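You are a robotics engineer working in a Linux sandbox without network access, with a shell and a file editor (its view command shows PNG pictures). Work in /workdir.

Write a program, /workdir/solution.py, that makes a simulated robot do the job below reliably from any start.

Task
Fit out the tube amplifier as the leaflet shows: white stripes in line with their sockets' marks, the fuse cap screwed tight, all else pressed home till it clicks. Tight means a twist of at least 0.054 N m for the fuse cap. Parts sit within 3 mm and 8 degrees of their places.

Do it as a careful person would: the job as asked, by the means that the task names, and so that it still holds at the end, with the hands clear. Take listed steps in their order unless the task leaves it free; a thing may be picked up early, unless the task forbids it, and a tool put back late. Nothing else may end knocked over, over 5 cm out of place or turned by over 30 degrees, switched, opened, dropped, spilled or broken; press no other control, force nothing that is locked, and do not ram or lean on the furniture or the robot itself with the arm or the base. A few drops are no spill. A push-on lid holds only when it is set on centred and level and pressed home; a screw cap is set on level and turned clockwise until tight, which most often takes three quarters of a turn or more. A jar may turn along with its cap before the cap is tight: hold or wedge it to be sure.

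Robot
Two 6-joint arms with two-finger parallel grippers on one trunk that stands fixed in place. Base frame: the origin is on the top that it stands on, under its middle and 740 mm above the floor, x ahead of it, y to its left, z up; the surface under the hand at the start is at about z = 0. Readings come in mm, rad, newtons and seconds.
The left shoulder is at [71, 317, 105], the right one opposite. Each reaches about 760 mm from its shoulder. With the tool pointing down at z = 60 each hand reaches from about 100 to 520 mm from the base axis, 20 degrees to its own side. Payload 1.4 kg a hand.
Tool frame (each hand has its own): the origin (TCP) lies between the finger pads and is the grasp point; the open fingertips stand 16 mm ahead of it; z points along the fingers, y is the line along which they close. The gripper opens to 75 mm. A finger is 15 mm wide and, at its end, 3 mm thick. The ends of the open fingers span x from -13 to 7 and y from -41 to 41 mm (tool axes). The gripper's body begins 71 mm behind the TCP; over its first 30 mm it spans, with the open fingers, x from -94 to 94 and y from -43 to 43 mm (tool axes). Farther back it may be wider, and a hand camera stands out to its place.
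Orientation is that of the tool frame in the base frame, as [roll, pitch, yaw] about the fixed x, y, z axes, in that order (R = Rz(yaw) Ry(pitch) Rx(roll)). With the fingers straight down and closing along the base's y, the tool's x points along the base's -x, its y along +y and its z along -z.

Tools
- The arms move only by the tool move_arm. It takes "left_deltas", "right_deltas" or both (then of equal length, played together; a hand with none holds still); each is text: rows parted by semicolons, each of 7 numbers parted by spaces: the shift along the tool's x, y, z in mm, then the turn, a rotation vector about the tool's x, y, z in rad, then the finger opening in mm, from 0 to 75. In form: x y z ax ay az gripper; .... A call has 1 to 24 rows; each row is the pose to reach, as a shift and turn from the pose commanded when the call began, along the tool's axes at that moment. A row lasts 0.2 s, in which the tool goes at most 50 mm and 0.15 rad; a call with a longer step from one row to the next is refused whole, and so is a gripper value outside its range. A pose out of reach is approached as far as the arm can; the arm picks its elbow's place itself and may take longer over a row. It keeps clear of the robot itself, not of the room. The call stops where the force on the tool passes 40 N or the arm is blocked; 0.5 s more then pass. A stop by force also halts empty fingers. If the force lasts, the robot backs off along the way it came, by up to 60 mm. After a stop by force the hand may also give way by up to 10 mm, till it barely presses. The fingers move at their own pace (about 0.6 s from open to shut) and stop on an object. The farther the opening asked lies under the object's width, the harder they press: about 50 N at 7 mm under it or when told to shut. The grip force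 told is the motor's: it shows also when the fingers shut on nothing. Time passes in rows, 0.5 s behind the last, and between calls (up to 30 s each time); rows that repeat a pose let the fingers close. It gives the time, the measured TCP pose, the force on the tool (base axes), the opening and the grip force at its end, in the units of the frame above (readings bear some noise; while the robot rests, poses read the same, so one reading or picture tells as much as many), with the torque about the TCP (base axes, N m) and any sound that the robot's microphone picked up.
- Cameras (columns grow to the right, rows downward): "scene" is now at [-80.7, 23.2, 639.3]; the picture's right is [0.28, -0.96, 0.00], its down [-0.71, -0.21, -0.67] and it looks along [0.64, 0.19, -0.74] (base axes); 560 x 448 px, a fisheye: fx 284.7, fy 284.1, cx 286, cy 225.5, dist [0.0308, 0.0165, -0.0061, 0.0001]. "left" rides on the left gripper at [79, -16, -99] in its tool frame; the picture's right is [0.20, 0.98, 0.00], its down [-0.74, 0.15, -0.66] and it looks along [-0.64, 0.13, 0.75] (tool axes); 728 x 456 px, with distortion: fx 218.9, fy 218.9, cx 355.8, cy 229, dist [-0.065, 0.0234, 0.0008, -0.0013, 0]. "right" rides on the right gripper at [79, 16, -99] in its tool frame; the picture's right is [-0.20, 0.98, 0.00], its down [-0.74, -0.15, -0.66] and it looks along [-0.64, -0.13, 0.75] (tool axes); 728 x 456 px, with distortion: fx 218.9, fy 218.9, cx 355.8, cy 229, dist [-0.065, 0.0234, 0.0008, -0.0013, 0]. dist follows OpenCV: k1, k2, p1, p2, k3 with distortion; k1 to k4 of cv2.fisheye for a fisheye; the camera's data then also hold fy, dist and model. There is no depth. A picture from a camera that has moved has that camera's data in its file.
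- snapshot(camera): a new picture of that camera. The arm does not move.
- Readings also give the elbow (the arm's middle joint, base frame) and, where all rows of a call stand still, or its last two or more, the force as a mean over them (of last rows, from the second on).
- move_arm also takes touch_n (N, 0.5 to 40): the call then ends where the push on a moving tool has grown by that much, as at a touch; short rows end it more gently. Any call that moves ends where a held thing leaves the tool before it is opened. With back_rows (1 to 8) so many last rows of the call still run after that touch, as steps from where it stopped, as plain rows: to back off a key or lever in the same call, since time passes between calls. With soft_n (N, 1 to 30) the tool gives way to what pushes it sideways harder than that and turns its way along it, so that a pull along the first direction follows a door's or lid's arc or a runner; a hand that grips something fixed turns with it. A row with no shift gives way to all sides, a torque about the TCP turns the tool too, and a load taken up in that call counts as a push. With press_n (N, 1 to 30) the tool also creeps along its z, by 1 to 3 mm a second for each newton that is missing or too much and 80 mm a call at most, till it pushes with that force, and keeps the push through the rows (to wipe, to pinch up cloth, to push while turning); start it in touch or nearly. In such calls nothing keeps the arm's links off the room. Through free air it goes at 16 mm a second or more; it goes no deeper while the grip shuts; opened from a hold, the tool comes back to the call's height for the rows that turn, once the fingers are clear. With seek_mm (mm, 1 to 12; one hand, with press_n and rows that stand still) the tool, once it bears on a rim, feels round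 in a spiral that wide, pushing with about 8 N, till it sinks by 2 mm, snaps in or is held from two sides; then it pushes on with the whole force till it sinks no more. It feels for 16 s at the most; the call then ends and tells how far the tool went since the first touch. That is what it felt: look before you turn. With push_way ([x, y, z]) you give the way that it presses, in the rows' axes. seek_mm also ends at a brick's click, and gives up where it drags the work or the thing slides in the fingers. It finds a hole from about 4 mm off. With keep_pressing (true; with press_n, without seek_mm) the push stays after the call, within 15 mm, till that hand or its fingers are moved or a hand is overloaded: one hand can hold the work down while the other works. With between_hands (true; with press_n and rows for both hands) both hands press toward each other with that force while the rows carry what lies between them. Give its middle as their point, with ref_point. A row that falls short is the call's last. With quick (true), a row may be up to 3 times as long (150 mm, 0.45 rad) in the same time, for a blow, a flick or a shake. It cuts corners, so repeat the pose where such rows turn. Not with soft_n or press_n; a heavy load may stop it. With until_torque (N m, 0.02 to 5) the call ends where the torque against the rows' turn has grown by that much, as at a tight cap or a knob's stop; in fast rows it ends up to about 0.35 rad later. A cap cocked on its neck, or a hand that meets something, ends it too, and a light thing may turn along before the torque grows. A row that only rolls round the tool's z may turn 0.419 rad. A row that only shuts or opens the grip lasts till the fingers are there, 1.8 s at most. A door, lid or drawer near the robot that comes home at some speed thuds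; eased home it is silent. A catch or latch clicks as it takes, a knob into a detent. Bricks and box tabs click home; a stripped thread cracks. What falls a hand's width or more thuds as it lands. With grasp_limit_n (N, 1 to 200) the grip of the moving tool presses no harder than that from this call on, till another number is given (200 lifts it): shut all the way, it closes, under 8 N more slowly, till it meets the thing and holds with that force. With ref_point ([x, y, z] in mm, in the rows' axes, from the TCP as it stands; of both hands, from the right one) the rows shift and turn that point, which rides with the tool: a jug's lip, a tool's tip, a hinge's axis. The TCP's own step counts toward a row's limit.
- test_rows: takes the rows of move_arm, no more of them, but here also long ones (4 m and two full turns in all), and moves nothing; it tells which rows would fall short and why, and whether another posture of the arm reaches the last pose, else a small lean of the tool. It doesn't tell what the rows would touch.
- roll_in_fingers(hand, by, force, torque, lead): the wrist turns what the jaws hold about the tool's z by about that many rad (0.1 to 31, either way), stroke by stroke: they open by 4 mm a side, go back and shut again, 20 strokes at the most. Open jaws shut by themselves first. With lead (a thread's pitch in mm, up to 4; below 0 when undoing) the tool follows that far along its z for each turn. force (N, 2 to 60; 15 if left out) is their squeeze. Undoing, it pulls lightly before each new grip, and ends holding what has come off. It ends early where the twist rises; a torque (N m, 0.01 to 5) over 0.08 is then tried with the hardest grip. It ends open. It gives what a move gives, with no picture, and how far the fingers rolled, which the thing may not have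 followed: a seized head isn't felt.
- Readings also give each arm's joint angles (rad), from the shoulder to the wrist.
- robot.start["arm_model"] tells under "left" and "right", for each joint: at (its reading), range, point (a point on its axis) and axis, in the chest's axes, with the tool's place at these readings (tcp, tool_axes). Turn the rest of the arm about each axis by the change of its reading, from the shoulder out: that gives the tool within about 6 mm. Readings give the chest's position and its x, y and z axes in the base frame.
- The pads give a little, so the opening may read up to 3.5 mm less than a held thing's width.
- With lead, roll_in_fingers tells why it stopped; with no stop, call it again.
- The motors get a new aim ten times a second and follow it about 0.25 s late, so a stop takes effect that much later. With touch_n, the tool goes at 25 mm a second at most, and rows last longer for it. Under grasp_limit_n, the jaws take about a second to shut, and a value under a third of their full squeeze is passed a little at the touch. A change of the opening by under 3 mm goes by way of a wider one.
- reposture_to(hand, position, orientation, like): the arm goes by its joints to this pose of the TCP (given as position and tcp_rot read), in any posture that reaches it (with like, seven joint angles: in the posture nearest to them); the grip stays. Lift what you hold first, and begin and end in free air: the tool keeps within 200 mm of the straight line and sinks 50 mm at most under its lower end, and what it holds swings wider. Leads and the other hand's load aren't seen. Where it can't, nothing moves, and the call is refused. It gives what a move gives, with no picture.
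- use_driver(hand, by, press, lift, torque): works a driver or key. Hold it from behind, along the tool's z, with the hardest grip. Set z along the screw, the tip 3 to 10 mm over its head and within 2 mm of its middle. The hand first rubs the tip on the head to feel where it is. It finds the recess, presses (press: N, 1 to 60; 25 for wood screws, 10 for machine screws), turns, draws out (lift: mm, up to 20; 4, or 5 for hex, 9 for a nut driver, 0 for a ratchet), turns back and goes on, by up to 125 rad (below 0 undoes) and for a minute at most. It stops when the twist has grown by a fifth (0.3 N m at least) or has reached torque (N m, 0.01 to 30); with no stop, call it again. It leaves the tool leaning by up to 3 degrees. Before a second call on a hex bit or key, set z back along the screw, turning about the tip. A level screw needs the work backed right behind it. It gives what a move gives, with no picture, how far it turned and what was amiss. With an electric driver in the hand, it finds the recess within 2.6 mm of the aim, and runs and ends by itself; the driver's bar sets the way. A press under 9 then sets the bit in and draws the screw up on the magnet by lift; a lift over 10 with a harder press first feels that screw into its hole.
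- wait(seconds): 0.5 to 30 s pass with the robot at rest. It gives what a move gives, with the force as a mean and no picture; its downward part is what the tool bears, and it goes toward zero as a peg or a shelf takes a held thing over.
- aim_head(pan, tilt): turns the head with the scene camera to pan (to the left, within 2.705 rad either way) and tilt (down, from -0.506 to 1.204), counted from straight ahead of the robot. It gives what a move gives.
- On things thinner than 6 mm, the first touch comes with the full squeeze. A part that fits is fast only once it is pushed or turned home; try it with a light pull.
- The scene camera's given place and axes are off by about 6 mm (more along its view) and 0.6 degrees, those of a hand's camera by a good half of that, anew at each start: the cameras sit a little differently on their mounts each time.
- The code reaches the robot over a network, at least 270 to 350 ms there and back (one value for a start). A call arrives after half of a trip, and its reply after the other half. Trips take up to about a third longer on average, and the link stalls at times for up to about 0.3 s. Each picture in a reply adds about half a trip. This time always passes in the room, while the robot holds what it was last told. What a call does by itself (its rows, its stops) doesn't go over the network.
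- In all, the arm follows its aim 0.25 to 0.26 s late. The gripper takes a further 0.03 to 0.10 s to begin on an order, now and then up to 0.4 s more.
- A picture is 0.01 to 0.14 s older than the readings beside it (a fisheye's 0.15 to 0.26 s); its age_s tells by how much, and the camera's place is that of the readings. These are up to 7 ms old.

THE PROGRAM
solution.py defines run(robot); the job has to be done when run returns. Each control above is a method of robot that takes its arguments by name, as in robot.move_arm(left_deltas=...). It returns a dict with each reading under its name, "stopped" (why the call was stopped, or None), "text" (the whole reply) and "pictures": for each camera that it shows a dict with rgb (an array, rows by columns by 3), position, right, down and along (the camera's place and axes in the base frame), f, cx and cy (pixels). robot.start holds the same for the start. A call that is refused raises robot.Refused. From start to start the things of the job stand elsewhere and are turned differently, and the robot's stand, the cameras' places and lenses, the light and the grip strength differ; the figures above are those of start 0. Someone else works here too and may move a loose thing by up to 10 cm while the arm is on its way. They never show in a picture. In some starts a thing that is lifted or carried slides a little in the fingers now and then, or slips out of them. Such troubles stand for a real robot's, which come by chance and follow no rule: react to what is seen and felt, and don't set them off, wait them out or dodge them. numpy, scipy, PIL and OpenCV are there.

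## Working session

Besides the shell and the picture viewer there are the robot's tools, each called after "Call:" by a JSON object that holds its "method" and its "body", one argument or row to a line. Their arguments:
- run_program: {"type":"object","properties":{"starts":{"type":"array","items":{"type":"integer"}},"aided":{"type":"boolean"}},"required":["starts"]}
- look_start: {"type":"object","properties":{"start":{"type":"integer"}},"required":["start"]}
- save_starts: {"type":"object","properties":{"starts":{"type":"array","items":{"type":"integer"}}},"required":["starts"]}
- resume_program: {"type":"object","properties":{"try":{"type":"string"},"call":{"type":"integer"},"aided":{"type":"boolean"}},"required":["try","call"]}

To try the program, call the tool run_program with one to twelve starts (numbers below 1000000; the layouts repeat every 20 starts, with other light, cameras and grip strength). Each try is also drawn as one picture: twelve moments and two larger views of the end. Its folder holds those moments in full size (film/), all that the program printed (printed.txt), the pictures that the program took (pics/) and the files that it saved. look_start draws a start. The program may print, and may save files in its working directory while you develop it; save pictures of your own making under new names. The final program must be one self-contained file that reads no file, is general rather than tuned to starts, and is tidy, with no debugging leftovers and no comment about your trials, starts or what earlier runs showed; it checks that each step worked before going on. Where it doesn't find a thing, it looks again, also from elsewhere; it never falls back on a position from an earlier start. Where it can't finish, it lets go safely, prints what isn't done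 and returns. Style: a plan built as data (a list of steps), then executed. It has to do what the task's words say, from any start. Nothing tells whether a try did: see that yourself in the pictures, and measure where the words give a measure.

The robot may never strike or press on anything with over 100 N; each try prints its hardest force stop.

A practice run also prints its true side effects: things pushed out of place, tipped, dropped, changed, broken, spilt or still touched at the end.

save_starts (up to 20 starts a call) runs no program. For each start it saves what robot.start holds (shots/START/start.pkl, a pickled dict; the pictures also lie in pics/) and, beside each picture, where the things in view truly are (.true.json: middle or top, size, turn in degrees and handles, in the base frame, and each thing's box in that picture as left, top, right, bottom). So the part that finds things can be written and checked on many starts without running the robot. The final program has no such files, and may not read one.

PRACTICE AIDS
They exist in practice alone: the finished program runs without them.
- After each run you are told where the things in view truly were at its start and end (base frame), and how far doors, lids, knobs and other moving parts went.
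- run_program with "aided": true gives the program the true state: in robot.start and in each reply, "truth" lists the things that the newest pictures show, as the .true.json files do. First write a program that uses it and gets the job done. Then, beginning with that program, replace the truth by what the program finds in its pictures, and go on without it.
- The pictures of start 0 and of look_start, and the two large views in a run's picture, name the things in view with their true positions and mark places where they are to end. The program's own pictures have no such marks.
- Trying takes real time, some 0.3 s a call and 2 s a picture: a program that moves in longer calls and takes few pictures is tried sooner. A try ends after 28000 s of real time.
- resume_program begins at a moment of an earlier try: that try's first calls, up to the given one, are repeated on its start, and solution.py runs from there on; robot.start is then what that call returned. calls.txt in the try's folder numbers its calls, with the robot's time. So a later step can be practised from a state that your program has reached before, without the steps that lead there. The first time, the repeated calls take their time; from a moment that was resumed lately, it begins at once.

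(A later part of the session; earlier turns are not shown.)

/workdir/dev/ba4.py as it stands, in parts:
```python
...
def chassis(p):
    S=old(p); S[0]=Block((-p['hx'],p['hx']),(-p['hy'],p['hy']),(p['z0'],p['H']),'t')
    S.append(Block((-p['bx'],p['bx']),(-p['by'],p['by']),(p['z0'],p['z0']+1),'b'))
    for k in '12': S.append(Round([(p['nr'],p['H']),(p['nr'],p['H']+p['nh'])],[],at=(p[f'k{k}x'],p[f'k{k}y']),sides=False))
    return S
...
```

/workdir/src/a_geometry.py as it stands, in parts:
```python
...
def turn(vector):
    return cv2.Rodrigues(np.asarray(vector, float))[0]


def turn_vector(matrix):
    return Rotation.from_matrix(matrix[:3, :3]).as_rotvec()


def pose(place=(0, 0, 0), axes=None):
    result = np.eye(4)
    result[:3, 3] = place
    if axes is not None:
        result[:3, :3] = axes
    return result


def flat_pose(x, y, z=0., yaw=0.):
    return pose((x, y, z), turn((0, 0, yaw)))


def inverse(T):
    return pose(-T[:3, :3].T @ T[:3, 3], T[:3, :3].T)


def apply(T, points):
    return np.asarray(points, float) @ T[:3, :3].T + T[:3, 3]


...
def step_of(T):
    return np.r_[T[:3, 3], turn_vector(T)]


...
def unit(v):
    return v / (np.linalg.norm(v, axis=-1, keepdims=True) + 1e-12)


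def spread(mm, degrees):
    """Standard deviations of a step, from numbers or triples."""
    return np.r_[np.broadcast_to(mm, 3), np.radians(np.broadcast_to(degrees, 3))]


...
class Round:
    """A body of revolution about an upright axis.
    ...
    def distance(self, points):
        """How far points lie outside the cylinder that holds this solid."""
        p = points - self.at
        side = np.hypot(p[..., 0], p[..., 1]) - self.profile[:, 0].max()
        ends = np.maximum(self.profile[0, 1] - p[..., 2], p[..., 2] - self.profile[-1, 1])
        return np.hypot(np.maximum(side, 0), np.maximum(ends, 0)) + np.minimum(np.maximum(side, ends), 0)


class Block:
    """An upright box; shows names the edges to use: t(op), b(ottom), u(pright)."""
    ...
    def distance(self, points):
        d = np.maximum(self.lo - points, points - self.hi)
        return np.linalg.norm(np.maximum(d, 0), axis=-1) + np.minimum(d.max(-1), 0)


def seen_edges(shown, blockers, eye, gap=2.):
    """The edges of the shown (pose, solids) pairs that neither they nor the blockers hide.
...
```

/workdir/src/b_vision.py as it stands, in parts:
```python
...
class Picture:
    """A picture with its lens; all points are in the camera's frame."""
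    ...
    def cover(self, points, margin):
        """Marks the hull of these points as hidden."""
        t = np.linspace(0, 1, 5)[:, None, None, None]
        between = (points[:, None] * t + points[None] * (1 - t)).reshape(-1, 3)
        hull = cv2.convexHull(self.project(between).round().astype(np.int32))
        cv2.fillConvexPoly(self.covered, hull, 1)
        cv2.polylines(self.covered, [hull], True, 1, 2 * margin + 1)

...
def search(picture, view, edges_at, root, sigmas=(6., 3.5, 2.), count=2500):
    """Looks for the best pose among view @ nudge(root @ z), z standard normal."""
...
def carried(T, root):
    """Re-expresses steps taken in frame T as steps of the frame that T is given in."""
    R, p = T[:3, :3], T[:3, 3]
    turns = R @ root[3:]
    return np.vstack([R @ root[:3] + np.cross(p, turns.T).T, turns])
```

View /workdir/v/a.png

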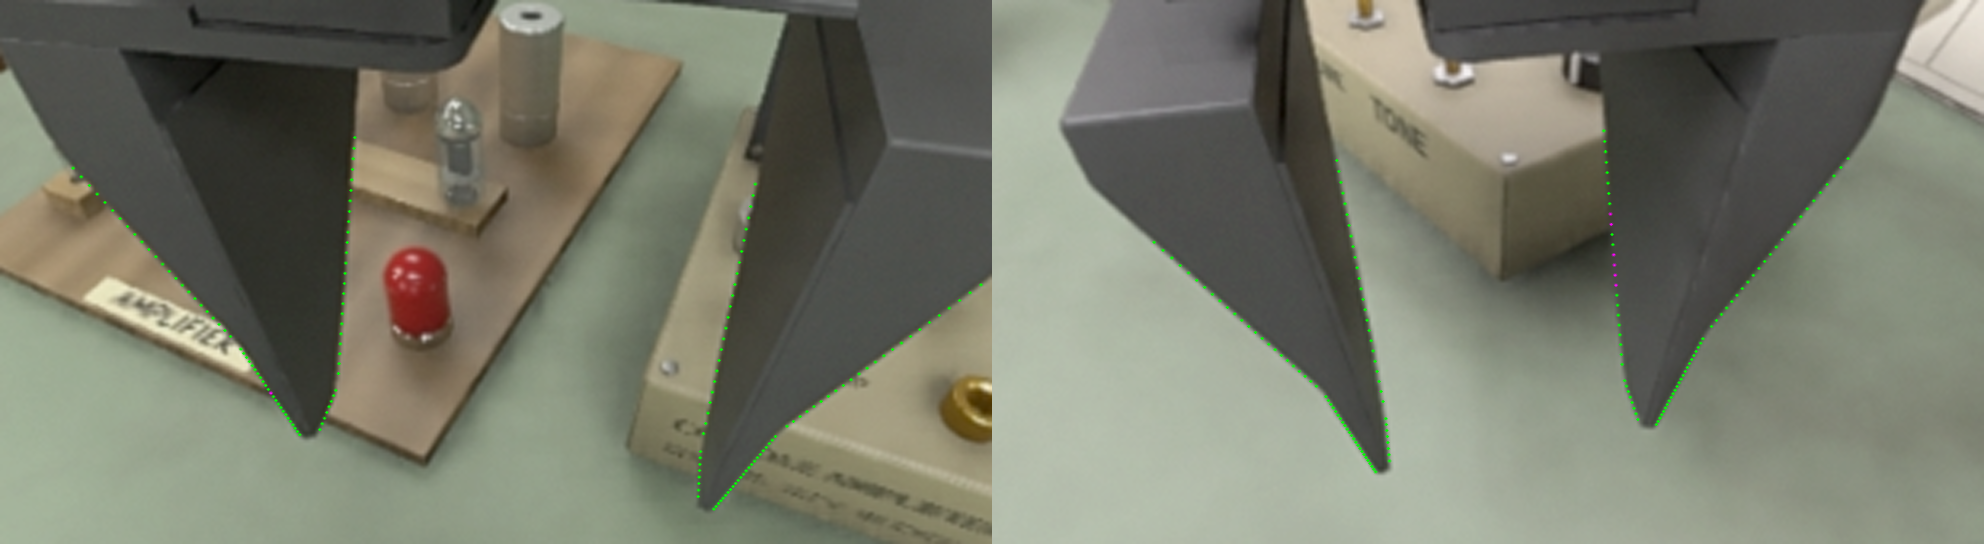

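```bash
cd /workdir; cat > src/c_kit.py <<'EOF'
# ---------------------------------------------------------------- the kit (x to the back, y to the left)

def cap_of(radius, base, rise, pieces=4):
    """The profile of a rounded top."""
    return [(radius * np.cos(a), base + rise * np.sin(a)) for a in np.linspace(0, np.pi / 2, pieces + 1)[1:]]


DECK = 46.
BOARD = 8.
FUSE_HOLDER, PILOT = (-60, 110.2), (-60.2, 45)
SHAFTS = [(-60, -20), (-60, -80)]
SMALL_SOCKETS = [(-9, 115.2), (-9, 63.1), (-9, 11)]
OCTAL_SOCKETS = [(54, 30), (54, -30), (-3, -45), (-11, -108)]

CHASSIS = [
    Block((-83.7, 83.7), (-138.8, 138.8), (0, DECK), 't'),
    Block((41.3, 67.3), (73.7, 133.3), (DECK, 107.6), 'tub'), Block((31, 77), (79, 128), (DECK, 103), ''),
    Block((41.2, 67.1), (-133, -79.4), (DECK, 94.8), 'tub'), Block((31, 77), (-128, -85), (DECK, 90), ''),
    Round([(7.8, DECK), (7.8, 65.9)], [(7.8, DECK), (7.8, 65.9), (4.65, 65.9)], at=FUSE_HOLDER),
    Round([(8.75, DECK), (8.75, 55.6)], [(8.75, DECK), (8.75, 55.6), (5.6, 55.6)], at=PILOT),
    *[Round([(2.85, 49), (2.85, 61.3)], [(2.85, 61.3)], at=at) for at in SHAFTS],
    *[Round([(12.5, DECK), (12.5, 59.6)], [(12.5, DECK)], [(11.8, 59.6)], at=at) for at in SMALL_SOCKETS],
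    *[Round([(16.3, DECK), (16.3, 57.1)], [(16.3, DECK), (16.3, 57.1), (5.8, 57.1)], at=at) for at in OCTAL_SOCKETS]]
LEFT_TRAY = [
    Block((-49.6, 249.5), (-119.5, 119.5), (0, BOARD), 't'), Block((-48.1, -33.9), (-42.7, 42.7), (7.9, 8.1), 't'),
    Block((54.8, 85.2), (-85.2, 85.2), (BOARD, 16), 't'), Block((-13.1, 13.1), (-43.1, -16.9), (BOARD, 15.8), 't'),
    Block((-11.6, 11.6), (78.4, 101.6), (BOARD, 19.8), 't')]
RIGHT_TRAY = [
    Block((-64.6, 234.5), (-119.5, 119.5), (0, BOARD), 't'), Block((-63.1, -48.9), (-42.7, 42.7), (7.9, 8.1), 't'),
    Block((66.5, 103.2), (-103, 103), (BOARD, 21.8), 't')]


class Kind:
    """A kind of part; its frame has the origin at its foot and, if it has one, the white stripe towards -x."""

    def __init__(self, solids, width, grip_at, **more):
        self.solids, self.width, self.grip_at = solids, width, grip_at
        self.height = max(s.profile[-1, 1] for s in solids)
        self.__dict__.update(more)


def octal_base(top):
    return [Round([(4, 0), (4, 12)], sides=False), Round([(15.6, 12), (15.6, top)], [(15.6, 12), (15.6, top)])]


FUSE = Kind([Round([(3.15, 0), (3.15, 32)], [(3.15, 0), (3.15, 32)])], 6.3, 36)
BULB = Kind([Round([(4.6, 0), (4.6, 13)], [(4.6, 0), (4.6, 13)]),
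             Round([(5.5, 15), (5.5, 22.5)] + cap_of(5.5, 22.5, 5.5, 2), clear=True)], 11, 31)
DOME = Kind([Round([(11.7, 0), (11.7, 8.2)], [(11.7, 0)]),
             Round([(11.1, 8.2), (11.1, 28)] + cap_of(11.1, 28, 10), [(11.1, 8.2)])], 22.2, 28)
CAP = Kind([Round([(11.05, 0), (11.05, 16), (11.3, 16), (11.3, 22)], [(11.05, 0), (11.3, 22)])], 22.5, 22)
KNOB = Kind([Round([(12.9, 0), (12.9, 12), (13.4, 12), (13.4, 18), (9.7, 20.3)],
                   [(12.9, 0), (13.4, 18), (7.7, 20.3)])], 26.5, 20)
SMALL_TUBE = Kind([Round([(6, 0), (6, 7)], sides=False),
                   Round([(10.3, 7), (10.3, 42)] + cap_of(10.3, 42, 10) + [(1, 55)])], 20.8, 38)
SHIELD = Kind([Round([(14.6, 0), (14.6, 60.2)], [(14.6, 0), (14.6, 60.2), (4.6, 60.2)])], 29.2, 50)
RECTIFIER = Kind(octal_base(33.8) + [Round([(15, 35), (15, 76)] + cap_of(15, 76, 11), sides=False)], 30, 70)
CAPACITOR = Kind(octal_base(32.5) + [Round([(17.3, 32.5), (17.3, 85.3)], [(17.3, 32.5), (17.3, 85.3)])], 34.6, 70)
OUTPUT_TUBE = Kind(octal_base(34) + [Round([(15, 35), (19.5, 60), (19.5, 75), (14, 90), (12, 102), (3, 108)],
                                           sides=False)], 39, 70)


class Station:
    """The chassis or a tray, standing level on the table."""

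    def __init__(self, name, solids):
        self.name, self.solids, self.pose = name, solids, np.eye(4)


class Part:
    """A loose part: its pose is given in its station's frame, its seat in the chassis's."""

    def __init__(self, name, kind, station, place, seat, yaw=0.):
        self.name, self.kind, self.station = name, kind, station
        self.pose, self.seat = flat_pose(*place, np.radians(yaw)), flat_pose(*seat)

    def in_base(self):
        return self.station.pose @ self.pose


class Bench:
    """What stands on the table, as far as it is known."""

    def __init__(self):
        self.chassis = Station('chassis', CHASSIS)
        self.left_tray, self.right_tray = Station('left tray', LEFT_TRAY), Station('right tray', RIGHT_TRAY)
        self.stations = [self.chassis, self.left_tray, self.right_tray]
        left, right = self.left_tray, self.right_tray
        parts = [
            Part('bulb', BULB, left, (0, -30, BOARD), (*PILOT, 46)),
            Part('fuse', FUSE, left, (0, 90, BOARD), (*FUSE_HOLDER, 48)),
            Part('dome', DOME, left, (0, -90, BOARD), (*PILOT, 46)),
            Part('fuse cap', CAP, left, (0, 30, BOARD), (*FUSE_HOLDER, 58)),
            Part('knob 1', KNOB, right, (0, 40, BOARD), (*SHAFTS[0], 50)),
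            Part('knob 2', KNOB, right, (0, -40, BOARD), (*SHAFTS[1], 50)),
            Part('rectifier', RECTIFIER, right, (85, 85, 10), (*OCTAL_SOCKETS[0], 45), 35),
            Part('capacitor', CAPACITOR, right, (85, 25, 10), (*OCTAL_SOCKETS[1], 45), -50),
            Part('output tube 1', OUTPUT_TUBE, right, (85, -30, 10), (*OCTAL_SOCKETS[2], 45), -25),
            Part('output tube 2', OUTPUT_TUBE, right, (85, -85, 10), (*OCTAL_SOCKETS[3], 45), 60)]
        for k, (y, socket) in enumerate(zip((-70, 0, 70), SMALL_SOCKETS[::-1])):
            parts.append(Part(f'small tube {k + 1}', SMALL_TUBE, left, (70, y, 10), (*socket, 46)))
            parts.append(Part(f'shield {k + 1}', SHIELD, left, (140, y, BOARD), (*socket, 46)))
        self.parts = {part.name: part for part in parts}

    def parts_at(self, station, but=()):
        return [(p.pose, p.kind.solids) for p in self.parts.values() if p.station is station and p not in but]

    def obstacles(self, but=()):
        found = [(s.pose, s.solids) for s in self.stations]
        return found + [(p.in_base(), p.kind.solids) for p in self.parts.values() if p.station and p not in but]


# ---------------------------------------------------------------- the gripper (tool frame)

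# One finger's corners and the edges that its own camera sees; y counts from its inner face.
FINGER = np.array([(6.5, 0, 17), (-7, 0, 16), (6.5, 2.5, 17), (-7, 2.5, 16), (6.6, 7.5, -12), (-30, 7.5, -12),
                   (7, 1, -52), (7, 25, -52), (-64, 25, -52), (7, 25, -70), (7, 1, -70), (-80, 2, -70), (-80, 25, -70)])
FINGER_EDGES = [((6.54, 2.82, 14.4), (6.61, 7.23, -10.35)), ((6.62, 8.13, -13.35), (6.79, 21.35, -45.34)),
                ((-8.23, -.08, 12.24), (-39.95, 1.5, -23.57)), ((3.5, .16, 16.09), (-5.44, -.12, 14.34))]
PALM = np.array([(x, y, z) for x in (8, -94) for y in (-48, 48) for z in (-66, -100)], float)


def fingers(opening):
    return [(FINGER + (0, opening / 2, 0)) * (1, side, 1) for side in (1, -1)]


def finger_edges(opening):
    rows = []
    for side in (1, -1):
        for ends in FINGER_EDGES:
            a, b = (np.array(ends) + (0, opening / 2, 0)) * (1, side, 1)
            t = np.linspace(0, 1, int(np.linalg.norm(b - a) / 1.2))[:, None]
            rows.append(np.c_[a + t * (b - a), 0 * t + unit(b - a), 0 * t, 0 * t])
    return np.vstack(rows)


def hand_balls(opening, camera):
    """Balls (centre, radius) that fill the fingers, the palm, the wrist and the camera."""
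    finger = []
    for z in np.arange(14, -66, -6.):
        back, thick = np.interp(-z, (-16, 70), (-7, -80)), np.interp(-z, (-17, 12, 52), (2.5, 7.5, 25))
        r = max(thick / 2, 2.)
        count = max(2, int((6.5 - back) / (2 * r + 3)) + 1)
        finger += [(x, opening / 2 + r, z, r) for x in np.linspace(6.5 - r, back + r, count)]
    body = [(x, y, -84, 18) for x in (-9, -32, -55, -78) for y in (-32, -11, 11, 32)]
    wrist = [(-44, 0, -125, 36), (-44, 0, -165, 40), (-90, 0, -165, 36)]
    stalk = [(*(camera * (1 - t) + t * np.array([-20, 0, -120])), 9) for t in np.linspace(.2, .9, 5)]
    finger = np.array(finger)
    return np.vstack([finger, finger * (1, -1, 1, 1), body, wrist, stalk, (*camera, 21)])


def part_balls(kind):
    """Balls that fill a part."""
    r = max(s.profile[:, 0].max() for s in kind.solids)
    return np.array([(0, 0, z, r) for z in np.linspace(.6 * r, kind.height - .6 * r, int(kind.height / r) + 1)])


def clearance(tools, balls, obstacles):
    """For each tool pose, the least gap between the balls and the table or an obstacle."""
    centres = balls[:, :3] @ tools[:, :3, :3].transpose(0, 2, 1) + tools[:, None, :3, 3]
    gaps = centres[..., 2] - balls[:, 3]
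    radii = np.broadcast_to(balls[:, 3], gaps.shape)
    low = gaps < 200
    points, radii, least = centres[low], radii[low], gaps[low]
    for T, solids in obstacles:
        local = apply(inverse(T), points)
        near = np.flatnonzero(np.hypot(local[:, 0], local[:, 1]) < (320 if len(solids) > 2 and
                                                                   isinstance(solids[0], Block) else 110))
        for s in solids:
            least[near] = np.minimum(least[near], s.distance(local[near]) - radii[near])
    gaps[low] = least
    return gaps.min(1)


EOF
cat > src/d_arm.py <<'EOF'
# ---------------------------------------------------------------- the arms

JOINTS = [0, 1, 3, 4, 5, 6]


def leaning(place, heading, lean):
    """A tool pose: the fingers point down and, by lean, towards heading; they close level."""
    return pose(place, turn((0, 0, heading)) @ turn((0, -lean, 0)) @ np.diag([-1., 1., -1.]))


def between(a, b, count):
    """count poses from a (left out) to b, on a straight line."""
    way = turn_vector(a[:3, :3].T @ b[:3, :3])
    return [pose(a[:3, 3] + t * (b[:3, 3] - a[:3, 3]), a[:3, :3] @ turn(t * way))
            for t in np.arange(1, count + 1) / count]


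class Kinematics:
    """An arm's geometry; joint angles and poses come in stacks."""

    def __init__(self, model, chest):
        self.at, self.limits = np.array(model['at'])[JOINTS], np.array(model['range'])[JOINTS]
        self.points, self.axes = np.array(model['point'])[JOINTS] + chest, unit(np.array(model['axis'])[JOINTS])
        u, _, vt = np.linalg.svd(np.array(model['tool_axes']).T)
        self.tool = pose(np.array(model['tcp']) + chest, u @ vt)
        self.base = self.points[0]

    def forward(self, q):
        """Tool poses and Jacobians (base frame)."""
        q = np.atleast_2d(q)
        T = np.tile(np.eye(4), (len(q), 1, 1))
        axes, points = [], []
        for axis, point, angle in zip(self.axes, self.points, (q - self.at).T):
            axes.append(T[:, :3, :3] @ axis)
            points.append(T[:, :3, :3] @ point + T[:, :3, 3])
            link = np.tile(np.eye(4), (len(q), 1, 1))
            link[:, :3, :3] = Rotation.from_rotvec(angle[:, None] * axis).as_matrix()
            link[:, :3, 3] = point - link[:, :3, :3] @ point
            T = T @ link
        T = T @ self.tool
        axes, points = np.stack(axes, 1), np.stack(points, 1)
        return T, np.concatenate([np.cross(axes, T[:, None, :3, 3] - points), axes], 2).transpose(0, 2, 1)

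    def bearing(self, place):
        return np.arctan2(place[..., 1] - self.base[1], place[..., 0] - self.base[0])

    def solve(self, tools):
        """Joint angles for these poses, and how far they stay from the joints' ends (below 0: out of reach)."""
        tools = np.array(tools).reshape(-1, 4, 4)
        q = np.tile([0, .3, 1.5, .9, 1.57, 0], (len(tools), 1))
        q[:, 0] = self.bearing(tools[:, :3, 3]) * self.axes[0, 2]
        for _ in range(25):
            T, J = self.forward(q)
            twist = Rotation.from_matrix(tools[:, :3, :3] @ T[:, :3, :3].transpose(0, 2, 1)).as_rotvec()
            miss = np.c_[tools[:, :3, 3] - T[:, :3, 3], 200 * twist]
            if np.abs(miss).max() < .005:
                break
            J[:, 3:] *= 200
            Jt = J.transpose(0, 2, 1)
            step = np.linalg.solve(Jt @ J + 30 * np.eye(6), Jt @ miss[..., None])[..., 0]
            q = q + step / np.maximum(1, np.abs(step).max(1, keepdims=True) / .5)
        room = np.minimum(q - self.limits[:, 0], self.limits[:, 1] - q)
        room[:, 2] -= .25
        return q, np.where(np.abs(miss).max(1) < .5, room.min(1), -1.)


class Trouble(Exception):
    """A step did not work."""


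class Arm:
    """One arm. 'Read' poses are the motors'; true poses add the joints' offsets and a local correction."""

    def __init__(self, robot, name):
        self.robot, self.name = robot, name
        self.kin = Kinematics(robot.start['arm_model'][name], np.array(robot.start['chest position']))
        self.offsets, self.local = np.zeros(6), np.eye(4)
        self.held, self.hold = None, None
        self.note(robot.start)
        self.aim, self.opening = self.read.copy(), 75.
        self.mount = inverse(self.read) @ Picture(robot.start['pictures'][name]).told

    def note(self, reply):
        self.reply = reply
        axes = Rotation.from_euler('xyz', reply[self.name + '_tcp_rot']).as_matrix()
        self.read = pose(reply[self.name + '_position'], axes)
        self.joints = np.array(reply[self.name + '_joint angles'])[JOINTS]
        self.width = reply[self.name + '_grip_width']
        self.force = np.array(reply.get(self.name + '_mean force', reply[self.name + '_ft_force']))

    def modelled(self):
        """The tool's pose by the joint offsets alone."""
        T = self.kin.forward([self.joints, self.joints + self.offsets])[0]
        return T[1] @ inverse(T[0]) @ self.read

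    @property
    def tool(self):
        return self.modelled() @ self.local

    def joints_for(self, tools):
        """The joint readings at which the tool truly has these poses, and the room left to the joints' ends."""
        q, room = self.kin.solve(np.array(tools).reshape(-1, 4, 4) @ inverse(self.local))
        q = q - self.offsets
        ends = np.minimum(q - self.kin.limits[:, 0], self.kin.limits[:, 1] - q)
        ends[:, 2] -= .25
        return q, np.where(room > -.5, ends.min(1), -1.)

    def reading_for(self, tool):
        model_gap = inverse(self.kin.forward(self.joints)[0][0]) @ self.read
        T = self.kin.forward(self.joints_for(tool)[0])[0][0]
        return T @ model_gap if np.abs(step_of(model_gap)[:3]).max() > 1.5 else T

    def play(self, aims, openings=None, **options):
        """Sends the tool through these read poses, a row each; tells whether it went through them all."""
        openings = np.broadcast_to(self.opening if openings is None else openings, len(aims))
        for first in range(0, len(aims), 24):
            chunk = list(zip(aims, openings))[first:first + 24]
            rows = [(*step_of(inverse(self.aim) @ T), opening) for T, opening in chunk]
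            text = '; '.join('%.3f %.3f %.3f %.5f %.5f %.5f %.2f' % row for row in rows)
            self.note(self.robot.move_arm(**{self.name + '_deltas': text}, **options))
            self.aim, self.opening = chunk[-1]
            short = any('out of reach' in key for key in self.reply)
            if self.reply['stopped'] or short or 'press_n' in options:
                self.aim = self.read.copy()
            if self.reply['stopped'] or short:
                return False
        return True

    def line(self, aim, pace=40., rests=1):
        """The rows of a straight move to a read pose, pace mm each at most."""
        way = step_of(inverse(self.aim) @ aim)
        count = int(max(np.linalg.norm(way[:3]) / pace, np.linalg.norm(way[3:]) / .12)) + 1
        return between(self.aim, aim, count) + [aim] * rests

    def picture(self, tag=''):
        picture = Picture(self.robot.snapshot(camera=self.name)['pictures'][self.name])
        for points in fingers(self.width) + [PALM]:
            picture.cover(apply(inverse(self.mount), points), 2)
        return picture

    def calibrate_mount(self):
        """Finds where the camera sits on the gripper, from the open fingers' edges."""
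        picture = self.picture()
        picture.covered[:] = 0
        view, root, edges = inverse(self.mount), np.diag(spread(4., .25)), finger_edges(self.width)
        fit = Fit(picture, view, lambda _: edges, root, search(picture, view, lambda _: edges, root, (4., 2.5, 1.5)))
        if fit.support > .6:
            self.mount = inverse(fit.view)
        return fit.support > .6

    def balls(self, opening=None):
        """Balls that fill the hand and what it holds."""
        balls = hand_balls(self.opening if opening is None else opening, self.mount[:3, 3])
        if self.held:
            load = part_balls(self.held.kind)
            balls = np.vstack([hand_balls(self.held.kind.width, self.mount[:3, 3]),
                               np.c_[apply(self.hold, load[:, :3]), load[:, 3]]])
        return balls


EOF
cat > src/e_cell.py <<'EOF'
# ---------------------------------------------------------------- seeing and moving

class Cell:
    """The robot at its bench. Sightings refine the stations' poses and the arms' joint offsets."""

    def __init__(self, robot):
        self.robot, self.bench = robot, Bench()
        self.left, self.right = Arm(robot, 'left'), Arm(robot, 'right')
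        self.arms = [self.left, self.right]
        joints, station = np.radians([1., 1.5, 1.5, 2., 2., 3.]), [8., 8., np.radians(1.2)]
        self.doubt = np.diag(np.r_[joints, joints, station * 3] ** 2)

    def sighting_slopes(self, arm, station):
        """How the tool's pose in a station (as a step of the tool) depends on the offsets and that station's pose."""
        slopes, tool = np.zeros((6, 21)), arm.modelled()
        J, back = arm.kin.forward(arm.joints + arm.offsets)[1][0], tool[:3, :3].T
        i, j = 6 * self.arms.index(arm), 12 + 3 * self.bench.stations.index(station)
        slopes[:, i:i + 6] = np.vstack([back @ J[:3], back @ J[3:]])
        slopes[:, j:j + 3] = -carried(inverse(tool) @ station.pose, np.eye(6)[:, [0, 1, 5]])
        return slopes

    def learn(self, arm, station, tool_in_station):
        slopes = self.sighting_slopes(arm, station)
        miss = step_of(inverse(arm.modelled()) @ station.pose @ tool_in_station)
        gain = self.doubt @ slopes.T @ np.linalg.inv(slopes @ self.doubt @ slopes.T + np.diag(spread(2., .7) ** 2))
        change = gain @ miss
        self.doubt = self.doubt - gain @ slopes @ self.doubt
        for k, each in enumerate(self.arms):
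            each.offsets = each.offsets + change[6 * k:6 * k + 6]
        for each, (x, y, yaw) in zip(self.bench.stations, change[12:].reshape(3, 3)):
            each.pose = each.pose @ flat_pose(x, y, 0, yaw)

    def sight(self, arm, station, picture, but=(), fresh=False):
        """Finds the station in a hand's picture and corrects the tool's pose by it."""
        shown = [(np.eye(4), station.solids)] + self.bench.parts_at(station, but)
        tool = inverse(station.pose) @ arm.tool
        blockers = [(p.pose, p.kind.solids) for p in but if p.station is station]
        if arm.held:
            blockers.append((tool @ arm.hold, arm.held.kind.solids))
        slopes = self.sighting_slopes(arm, station)
        doubt = np.diag(spread(2., .8) ** 2) + (slopes @ self.doubt @ slopes.T if fresh else 0)
        root, view = carried(tool, np.linalg.cholesky(doubt)), inverse(tool @ arm.mount)

        def edges_at(view):
            return seen_edges(shown, blockers, inverse(view)[:3, 3])

        fit = Fit(picture, view, edges_at, root)
        if fresh or fit.support < .6:
            found = Fit(picture, view, edges_at, 1.5 * root, search(picture, view, edges_at, 1.5 * root))
            fit = max(fit, found, key=lambda f: f.support)
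        if fit.support > .45:
            tool = inverse(arm.mount @ fit.view)
            if fresh:
                self.learn(arm, station, tool)
            arm.local = inverse(arm.modelled()) @ station.pose @ tool
        return fit

    def route(self, arm, goal, opening, wanted=18.):
        """Joint angles along a way to goal that keeps the hand and its load clear of all that is known."""
        start, end = arm.joints, arm.joints_for(goal)[0][0]
        balls, obstacles = arm.balls(opening), self.bench.obstacles()

        def path_of(stops, count=24):
            stops = np.array(stops)
            tools = arm.kin.forward(stops)[0]
            lengths = np.linalg.norm(np.diff(tools[:, :3, 3], axis=0), axis=1) + 150 * np.abs(np.diff(stops, axis=0)).max(1)
            along = np.r_[0, np.cumsum(lengths + 1e-6)]
            count = max(count, int(along[-1] / 22))
            t = np.union1d(np.linspace(0, along[-1], count), along)
            return np.stack([np.interp(t, along, column) for column in stops.T], 1), t

        def shortfall(stops):
            q, t = path_of(stops, 8)
            gaps = clearance(arm.kin.forward(q + arm.offsets)[0] @ arm.local, balls, obstacles)
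            need = np.minimum(wanted, np.minimum(gaps[0] - 1 + .1 * t, gaps[-1] - 1 + .1 * (t[-1] - t)))
            return np.maximum(need - gaps, 0).max()

        def raised(tool, rise, back):
            place = tool[:3, 3] + rise * UP
            bearing = arm.kin.bearing(place)
            out = np.array([np.cos(bearing), np.sin(bearing), 0])
            tries = [pose(place - back * out, turn(lean * np.cross(out, UP)) @ tool[:3, :3])
                     for lean in np.radians(np.arange(0, 50, 4))]
            q, room = arm.joints_for(tries)
            return q[np.argmax(room > .06)] if (room > .06).any() else None

        best, here = (shortfall([start, end]), [start, end]), arm.tool
        top = max(here[2, 3], goal[2, 3])
        for rise, back in [(0, 0), (30, 0), (60, 0), (30, 50), (90, 0), (60, 70), (120, 0), (100, 110), (150, 50)]:
            if best[0] <= 0:
                break
            vias = [raised(T, top + rise - T[2, 3], back) for T in (here, goal)]
            if all(q is not None for q in vias):
                best = min(best, (shortfall([start, *vias, end]), [start, *vias, end]), key=lambda b: b[0])
        if best[0] > wanted - 6:
            raise Trouble('no clear way for the %s hand' % arm.name)
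        return best[1]

    def travel(self, arm, goal, opening=None):
        """Takes the hand through free air to a true pose."""
        arm.local = np.eye(4)
        if arm.joints_for(goal)[1][0] < .01:
            raise Trouble('out of the %s hand\'s reach' % arm.name)
        opening = arm.opening if opening is None else opening
        stops = self.route(arm, goal, max(opening, arm.opening))
        aims, last = [], arm.aim
        for a, b in zip(stops, stops[1:]):
            for T in arm.kin.forward(np.linspace(a, b, 80))[0]:
                way = step_of(inverse(last) @ T)
                if np.linalg.norm(way[:3]) > 28 or np.linalg.norm(way[3:]) > .105:
                    aims.append(T)
                    last = T
            aims.append(T)
            last = T
        if not arm.play(aims + [last], opening):
            raise Trouble('the %s hand was stopped on its way: %s' % (arm.name, arm.reply['stopped']))


EOF
cat > dev/debug.py <<'EOF'
# ---- development only
import pickle, time
np.set_printoptions(precision=2, suppress=True, linewidth=220)
LOG = []
SHOTS = []
def deg(s): return np.r_[s[:3], np.degrees(s[3:])]
def save():
    pickle.dump((LOG, SHOTS), open('log.pkl', 'wb'))
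class Spy:
    def __init__(s, robot): s.r = robot; s.start = robot.start; s.Refused = robot.Refused; s.n = 0; s.truth = {}
    def __getattr__(s, name):
        f = getattr(s.r, name)
        def call(**kw):
            r = f(**kw); s.n += 1
            LOG.append((s.n, name, kw, {k: v for k, v in r.items() if k != 'pictures'}))
            if r.get('pictures'): s.shot = r
            known = ('left_', 'right_', 'chest', 'head pan', 'time', 'left joints', 'right joints', 'taken')
            extra = [l for l in r['text'].split('\n') if not l.startswith(known)]
            if extra or r['stopped']: print('   [%d %s]' % (s.n, name), r['stopped'], '|', ' | '.join(extra))
            return r
        return call
def true_stations(cell, truth):
    T = {}
    for t in truth: T.setdefault(t['name'], []).append(t)
    c = T['amplifier chassis'][0]; cell.bench.chassis.pose = flat_pose(*c['centre'][:2], 0, np.radians(c['yaw'] + 90))
    d = T['pilot dome'][0]; cell.bench.left_tray.pose = flat_pose(*d['centre'][:2], 0, np.radians(d['yaw'] + 90)) @ flat_pose(0, 90)
    k = T['round control knob']; cell.bench.right_tray.pose = flat_pose(*np.mean([t['centre'][:2] for t in k], 0), 0, np.radians(k[0]['yaw'] + 90))
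_picture = Arm.picture
def picture(self, tag=''):
    p = _picture(self); r = self.robot.shot
    SHOTS.append(dict(n=self.robot.n, tag=tag, hand=self.name, data=r['pictures'][self.name], truth=r.get('truth'), mount=self.mount.copy(), width=self.width, read=self.read.copy(), tool=self.tool, joints=self.joints.copy(),
                      held=self.held and self.held.name, hold=self.hold))
    p.shot = SHOTS[-1]
    return p
Arm.picture = picture
EOF
cat > dev/mk.sh <<'EOF'
#!/bin/bash
# dev/mk.sh experiment.py : builds solution.py for an experiment
cd /workdir; cat src/[a-y]_*.py dev/debug.py "$@" > solution.py; python3 -m py_compile solution.py
EOF
chmod +x dev/mk.sh
cat > dev/e3.py <<'EOF'
def run(robot):
    robot = Spy(robot); cell = Cell(robot); true_stations(cell, robot.start['truth']); B = cell.bench
    try:
        L = cell.left
        cell.travel(L, leaning((200, 330, 130), .2, .1), 75)
        print('mount', L.calibrate_mount(), L.mount[:3, 3])
        p = apply(B.chassis.pose, (-60, 45, 110))
        cell.travel(L, leaning(p, L.kin.bearing(p), .1), 30)
        def look(tag, fresh=False):
            before = inverse(B.chassis.pose) @ L.modelled()
            f = cell.sight(L, B.chassis, L.picture(tag), fresh=fresh)
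            print('%-8s aim' % tag, (L.aim[:3, 3] - p0), 'read-aim', L.read[:3, 3] - L.aim[:3, 3], 'true-read', deg(step_of(inverse(L.read) @ L.tool)), round(f.support, 2), L.force)
        p0 = L.aim[:3, 3].copy(); A0 = L.aim.copy()
        look('first', True)
        def to(d, **kw): L.play(L.line(pose(d) @ A0, **kw))
        for d in [(0,0,-5),(0,0,-10),(0,0,-15),(0,1,-15),(0,2,-15),(0,3,-15),(0,5,-15),(0,4,-15),(0,3,-15),(0,1,-15),(0,-2,-15),(1,-2,-15),(2,-2,-15),(4,-2,-15),(6,-2,-15),(4,-2,-15),(2,-2,-15),(0,-2,-15),(0,0,-20),(0,0,-10)]:
            to(d, pace=5); look('step')
        # dithers
        for amp in (3, 5):
          for d in [(0,0,-15),(1,1,-15),(-1,0,-15)]:
            rows = [pose(np.array(d) + amp * (1 - k / 10) * (-1) ** k * np.array([.7, .7, .7])) @ A0 for k in range(11)]
            L.play(rows); look('dith%d' % amp)
        q0 = L.kin.solve(pose((0,0,-15)) @ A0)[0][0]
        for dq in (0, .003, -.003):
            rows = list(L.kin.forward([q0 + dq + .016 * (1 - k / 10) * (-1) ** k * np.array([1, 1, -1, 1, 1, 1]) for k in range(11)])[0])
            L.play(rows); look('jdith')
        # touch the deck with shut fingers
        p = apply(B.chassis.pose, (-35, 85, 80)); cell.travel(L, leaning(p, L.kin.bearing(p), .1), 0); A0 = L.aim.copy(); p0 = A0[:3, 3].copy()
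        look('above')
        L.play(L.line(pose((0, 0, -35)) @ A0, pace=3, rests=0), touch_n=4); print(L.reply['text']); look('touch'); print('z', L.tool[2, 3])
        L.play([L.aim] * 3); look('still')
        way = L.aim[:3, :3].T @ -UP
        L.play([L.aim] * 10, press_n=15, push_way=list(map(float, way))); look('press'); print('z', L.tool[2, 3])
        L.play([L.aim] * 3); look('still')
        L.play(L.line(pose((0, 0, 20)) @ L.aim, pace=5)); look('up')
    finally:
        save()
EOF
dev/mk.sh dev/e3.py
```

```text
(no output)
```

Call:
{"method": "run_program", "body": {
  "starts": [7],
  "aided": true
}}

```text
start 7: the program ran to its end; ended at 87 s after 74 calls; force stops 0; side effects: none; picture: runs/005_start7/film.png
truly, at the start (base frame, mm): amplifier chassis middle [331.0, 179.0, 54.0], turned -86.0 degrees; glass fuse middle [250.0, 583.0, 24.0], turned -89.0 degrees; fuse cap middle [251.0, 523.0, 20.0], turned -89.0 degrees; pilot dome middle [252.0, 403.0, 27.0], turned -89.0 degrees; round control knob middle [253.0, -204.0, 18.0], turned -94.0 degrees; round control knob middle [248.0, -284.0, 18.0], turned -94.0 degrees; small tube middle [320.0, 564.0, 38.0], turned -89.0 degrees; small tube middle [321.0, 494.0, 38.0], turned -89.0 degrees; small tube middle [322.0, 424.0, 38.0], turned -89.0 degrees; tube shield middle [390.0, 564.0, 38.0], turned -89.0 degrees; tube shield middle [391.0, 494.0, 38.0], turned -89.0 degrees; tube shield middle [392.0, 424.0, 38.0], turned -89.0 degrees; rectifier tube middle [341.0, -165.0, 54.0], turned -59.0 degrees; can capacitor middle [337.0, -225.0, 54.0], turned -144.0 degrees; output tube middle [333.0, -280.0, 64.0], turned -119.0 degrees; output tube middle [329.0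, -334.0, 64.0], turned -34.0 degrees
truly, at the end (base frame, mm): amplifier chassis middle [331.0, 179.0, 54.0], turned -86.0 degrees; pilot bulb middle [251.0, 463.0, 22.0], turned -89.0 degrees; pilot dome middle [252.0, 403.0, 27.0], turned -89.0 degrees; round control knob middle [253.0, -204.0, 18.0], turned -94.0 degrees; round control knob middle [248.0, -284.0, 18.0], turned -94.0 degrees; small tube middle [320.0, 564.0, 38.0], turned -89.0 degrees; small tube middle [321.0, 494.0, 38.0], turned -89.0 degrees; small tube middle [322.0, 424.0, 38.0], turned -89.0 degrees; tube shield middle [390.0, 564.0, 38.0], turned -89.0 degrees; tube shield middle [391.0, 494.0, 38.0], turned -89.0 degrees; tube shield middle [392.0, 424.0, 38.0], turned -89.0 degrees; rectifier tube middle [341.0, -165.0, 54.0], turned -59.0 degrees; can capacitor middle [337.0, -225.0, 54.0], turned -144.0 degrees; output tube middle [333.0, -280.0, 64.0], turned -119.0 degrees; output tube middle [329.0, -334.0, 64.0], turned -34.0 degrees; amplifier parts board middle [335.0, -250.0, 11.0], turned -94.0 degrees
 1.1 -0.8  0.4]
jdith    aim [  0.  -0. -15.] read-aim [-0.01 -0.31 -0.5 ] true-read [ 4.55 -2.26 -0.77  1.07  1.89  0.34] 0.71 [-0.3  0.5 -0.2]
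jdith    aim [ -1.58   0.29 -16.23] read-aim [-0.62 -0.4  -1.17] true-read [ 4.53 -2.03 -1.06  0.98  1.95  0.32] 0.7 [-0.3  0.7  0.1]
jdith    aim [  1.58  -0.28 -13.75] read-aim [-0.69 -0.02 -0.55] true-read [ 4.54 -2.16 -0.85  1.06  1.96  0.4 ] 0.72 [0.9 0.4 0.5]
above    aim [0. 0. 0.] read-aim [-0.61 -0.45  0.7 ] true-read [ 5.4  -2.56 -1.05  1.27  1.74  0.65] 0.72 [-1.2  0.5 -0.5]
   [65 move_arm] stopped in row 9 (left hand): the force on the tool changed by as much as was asked; the commanded pose now lies on the row's line, as far along as the tool got | stopped in row 9 (left hand): the force on the tool changed by as much as was asked; the commanded pose now lies on the row's line, as far along as the tool got
time: 77.1
left_position: [289.7, 259.3, 63.2]
left_tcp_rot: [3.128, 0.127, 2.965]
left_ft_force: [1.2, -0.8, -0.1]
left_torque: [-0.02, -0.01, 0.01]
left_grip_width: 0.0
left_grip_force: 39.5
left_joint angles: [0.185, -0.07, 0.0, 2.126, 0.956, 1.587, 0.007]
left_elbow: [62.2, 299.2, 369.2]
right_position: [396.3, -296.7, 119.5]
right_tcp_rot: [3.138, -0.039, 3.131]
right_ft_force: [-0.5, 0.6, -0.8]
right_torque: [0.0, 0.02, 0.01]
right_grip_width: 75.2
right_grip_force: 0.0
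right_joint angles: [0.005, 0.463, 0.0, 1.283, 1.435, 1.567, 0.017]
right_elbow: [196.2, -300.3, 339.8]
left joints allow a turn about the tool's z of: [2.094, -2.094]
chest position: [0.1, -0.1, 105.1]
chest axes: [[1.0, 0.0, 0.0], [0.0, 1.0, 0.0], [0.0, 0.0, 1.0]]
head pan, tilt: [0.387, 1.185]
stopped in row 9 (left hand): the force on the tool changed by as much as was asked; the commanded pose now lies on the row's line, as far along as the tool got
touch    aim [ -1.21  -0.55 -17.2 ] read-aim [0. 0. 0.] true-read [ 5.32 -2.24 -0.86  1.17  1.75  0.51] 0.7 [ 1.2 -0.8 -0.1]
z 63.349309357961
still    aim [ -1.21  -0.55 -17.2 ] read-aim [-0.1  0.3  0.1] true-read [ 5.21 -2.47 -0.73  1.17  1.76  0.53] 0.71 [ 0.88 -0.53  0.31]
press    aim [ -1.41  -0.45 -18.1 ] read-aim [0. 0. 0.] true-read [ 5.14 -2.27 -1.83  1.19  1.72  0.53] 0.7 [ 0.81 -0.5  13.9 ]
z 63.34546291028288
still    aim [ -1.41  -0.45 -18.1 ] read-aim [0. 0. 0.] true-read [ 5.14 -2.26 -1.84  1.2   1.73  0.52] 0.7 [ 0.22 -0.55 15.76]
up       aim [-1.41 -0.45  1.9 ] read-aim [  0.1   0.9 -17.2] true-read [ 5.29 -2.71 -0.96  1.16  1.74  0.59] 0.7 [-1.1 -0.7  1.3]
```

```bash
cd /workdir; head -32 runs/005_start7/printed.txt; python3 -c "
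import pickle
L,S=pickle.load(open('runs/005_start7/log.pkl','rb'))
for e in L:
    if 'press_n' in e[2]: print(e[3]['text'])
for e in L[-3:]:
    for t in e[3].get('truth',[]):
        if 'board' in t['name']: print(t)
"
```

```text
mount True [ 73.87 -19.21 -99.8 ]
first    aim [0. 0. 0.] read-aim [-1.01  1.29 -1.1 ] true-read [ 4.56 -1.56 -0.6   1.13  1.8   0.31] 0.73 [-0.7  0.2 -0.6]
step     aim [ 0.  0. -5.] read-aim [0.79 0.19 0.5 ] true-read [ 4.89 -1.37 -0.73  1.1   1.82  0.32] 0.73 [1.  0.2 1.3]
step     aim [  0.   0. -10.] read-aim [0.69 0.19 0.8 ] true-read [ 4.72 -1.42 -0.8   1.1   1.83  0.37] 0.72 [ 0.6 -0.2  0.6]
step     aim [  0.   0. -15.] read-aim [-0.61  0.69  0.2 ] true-read [ 4.64 -1.6  -0.87  1.04  1.84  0.33] 0.72 [0.1 0.8 0.8]
step     aim [  0.   1. -15.] read-aim [-0.51 -0.01  0.2 ] true-read [ 4.64 -1.91 -0.84  1.04  1.83  0.33] 0.71 [-0.3  0.5  0.8]
step     aim [  0.   2. -15.] read-aim [-0.61 -0.41  0.1 ] true-read [ 4.57 -2.39 -0.73  1.03  1.93  0.4 ] 0.73 [ 0.4 -0.7  0.4]
step     aim [  0.   3. -15.] read-aim [-0.41 -0.51  0.1 ] true-read [ 4.48 -2.46 -0.69  1.04  1.91  0.45] 0.71 [-0.6  0.9  0.8]
step     aim [  0.   5. -15.] read-aim [ 0.09 -0.81  0.1 ] true-read [ 4.64 -2.52 -0.69  1.17  1.92  0.55] 0.71 [ 0.3 -0.9  0.3]
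step     aim [  0.   4. -15.] read-aim [-0.01 -0.21  0.1 ] true-read [ 4.68 -2.16 -0.71  1.02  1.83  0.42] 0.71 [ 0.2 -1.  -0.3]
step     aim [  0.   3. -15.] read-aim [-0.11  0.39  0.  ] true-read [ 4.75 -1.77 -0.82  1.07  1.9   0.31] 0.71 [0.3 0.1 0.5]
step     aim [  0.   1. -15.] read-aim [-0.51  1.19  0.  ] true-read [ 4.74 -1.44 -0.9   1.06  1.92  0.24] 0.71 [ 0.3  0.9 -0.5]
step     aim [  0.  -2. -15.] read-aim [-1.21  1.39 -0.5 ] true-read [ 4.65 -1.6  -0.75  1.1   1.93  0.31] 0.71 [-0.4  0.6 -0.7]
step     aim [  1.  -2. -15.] read-aim [-2.11  1.39 -0.4 ] true-read [ 4.72 -1.62 -0.64  1.11  1.89  0.33] 0.71 [-0.3  1.3 -0.5]
step     aim [  2.  -2. -15.] read-aim [-2.01  0.99 -1.3 ] true-read [ 4.71 -1.67 -1.12  1.08  1.92  0.33] 0.7 [-0.1  0.2 -0.8]
step     aim [  4.  -2. -15.] read-aim [-2.01 -0.01 -1.1 ] true-read [ 4.57 -1.49 -0.8   1.06  1.95  0.31] 0.71 [-0.6 -0.1 -0.1]
step     aim [  6.  -2. -15.] read-aim [-1.21 -0.61 -1.2 ] true-read [ 4.55 -1.84 -0.91  1.09  1.95  0.33] 0.71 [-2.3  2.1 -1.8]
step     aim [  4.  -2. -15.] read-aim [ 0.49 -0.71 -1.  ] true-read [ 4.51 -1.64 -0.71  1.09  1.98  0.32] 0.71 [1.  0.3 0.1]
step     aim [  2.  -2. -15.] read-aim [ 1.49 -0.81  0.  ] true-read [ 4.47 -1.22 -0.57  1.1   1.89  0.26] 0.72 [ 0.8 -0.5  0.9]
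step     aim [  0.  -2. -15.] read-aim [ 0.39 -0.31 -1.  ] true-read [ 4.58 -1.29 -0.62  1.09  1.92  0.23] 0.71 [ 0.9  1.4 -0.2]
step     aim [  0.   0. -20.] read-aim [-0.41 -0.51 -0.1 ] true-read [ 4.63 -2.66 -0.81  1.13  1.93  0.49] 0.7 [ 1.4 -0.3 -0.7]
step     aim [  0.   0. -10.] read-aim [-0.01 -0.11 -2.5 ] true-read [ 4.48 -2.37 -0.82  1.07  1.96  0.38] 0.7 [-0.7  0.3 -1.5]
dith3    aim [  0.   0. -15.] read-aim [ 0.09 -0.31 -0.2 ] true-read [ 4.61 -2.01 -0.94  1.01  1.9   0.35] 0.7 [-0.8  0.7 -1. ]
dith3    aim [  1.   1. -15.] read-aim [-0.71 -0.11 -1.  ] true-read [ 4.56 -1.93 -0.85  1.01  1.98  0.37] 0.71 [ 0.2 -0.2  0.7]
dith3    aim [ -1.   0. -15.] read-aim [-1.41 -0.81 -0.7 ] true-read [ 4.38 -1.38 -0.66  1.03  1.96  0.29] 0.71 [ 1.4 -0.5 -0.2]
dith5    aim [  0.   0. -15.] read-aim [-0.61 -0.41 -1.  ] true-read [ 4.54 -1.83 -0.92  1.04  1.86  0.28] 0.71 [ 0.1 -0.3  0.5]
dith5    aim [  1.   1. -15.] read-aim [ 0.49  0.29 -1.2 ] true-read [ 4.79 -2.21 -0.89  1.    1.95  0.3 ] 0.7 [-1.5  0.9 -0.3]
dith5    aim [ -1.   0. -15.] read-aim [-0.71 -0.41 -1.  ] true-read [ 4.53 -1.65 -0.9   1.06  1.9   0.36] 0.72 [ 1.1 -0.8  0.4]
jdith    aim [  0.  -0. -15.] read-aim [-0.01 -0.31 -0.5 ] true-read [ 4.55 -2.26 -0.77  1.07  1.89  0.34] 0.71 [-0.3  0.5 -0.2]
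jdith    aim [ -1.58   0.29 -16.23] read-aim [-0.62 -0.4  -1.17] true-read [ 4.53 -2.03 -1.06  0.98  1.95  0.32] 0.7 [-0.3  0.7  0.1]
jdith    aim [  1.58  -0.28 -13.75] read-aim [-0.69 -0.02 -0.55] true-read [ 4.54 -2.16 -0.85  1.06  1.96  0.4 ] 0.72 [0.9 0.4 0.5]
above    aim [0. 0. 0.] read-aim [-0.61 -0.45  0.7 ] true-read [ 5.4  -2.56 -1.05  1.27  1.74  0.65] 0.72 [-1.2  0.5 -0.5]
time: 82.3
left_position: [289.5, 259.4, 62.3]
left_tcp_rot: [3.127, 0.143, 2.965]
left_ft_force: [-0.1, 0.0, 16.4]
left_mean force: [0.81, -0.5, 13.9]
left_torque: [0.05, 0.15, 0.0]
left_grip_width: 0.0
left_grip_force: 39.3
left_joint angles: [0.183, -0.086, 0.0, 2.143, 0.939, 1.587, 0.007]
left_elbow: [59.9, 299.1, 366.1]
right_position: [396.3, -296.7, 119.5]
right_tcp_rot: [3.138, -0.039, 3.131]
right_ft_force: [0.0, 0.3, 0.2]
right_mean force: [0.0, 0.05, 0.11]
right_torque: [-0.01, 0.0, 0.02]
right_grip_width: 75.2
right_grip_force: 0.0
right_joint angles: [0.005, 0.463, 0.0, 1.283, 1.435, 1.567, 0.017]
right_elbow: [196.2, -300.3, 339.8]
left joints allow a turn about the tool's z of: [2.094, -2.094]
chest position: [0.1, -0.1, 105.1]
chest axes: [[1.0, 0.0, 0.0002], [0.0, 1.0, 0.0001], [-0.0002, -0.0001, 1.0]]
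head pan, tilt: [0.387, 1.185]
```

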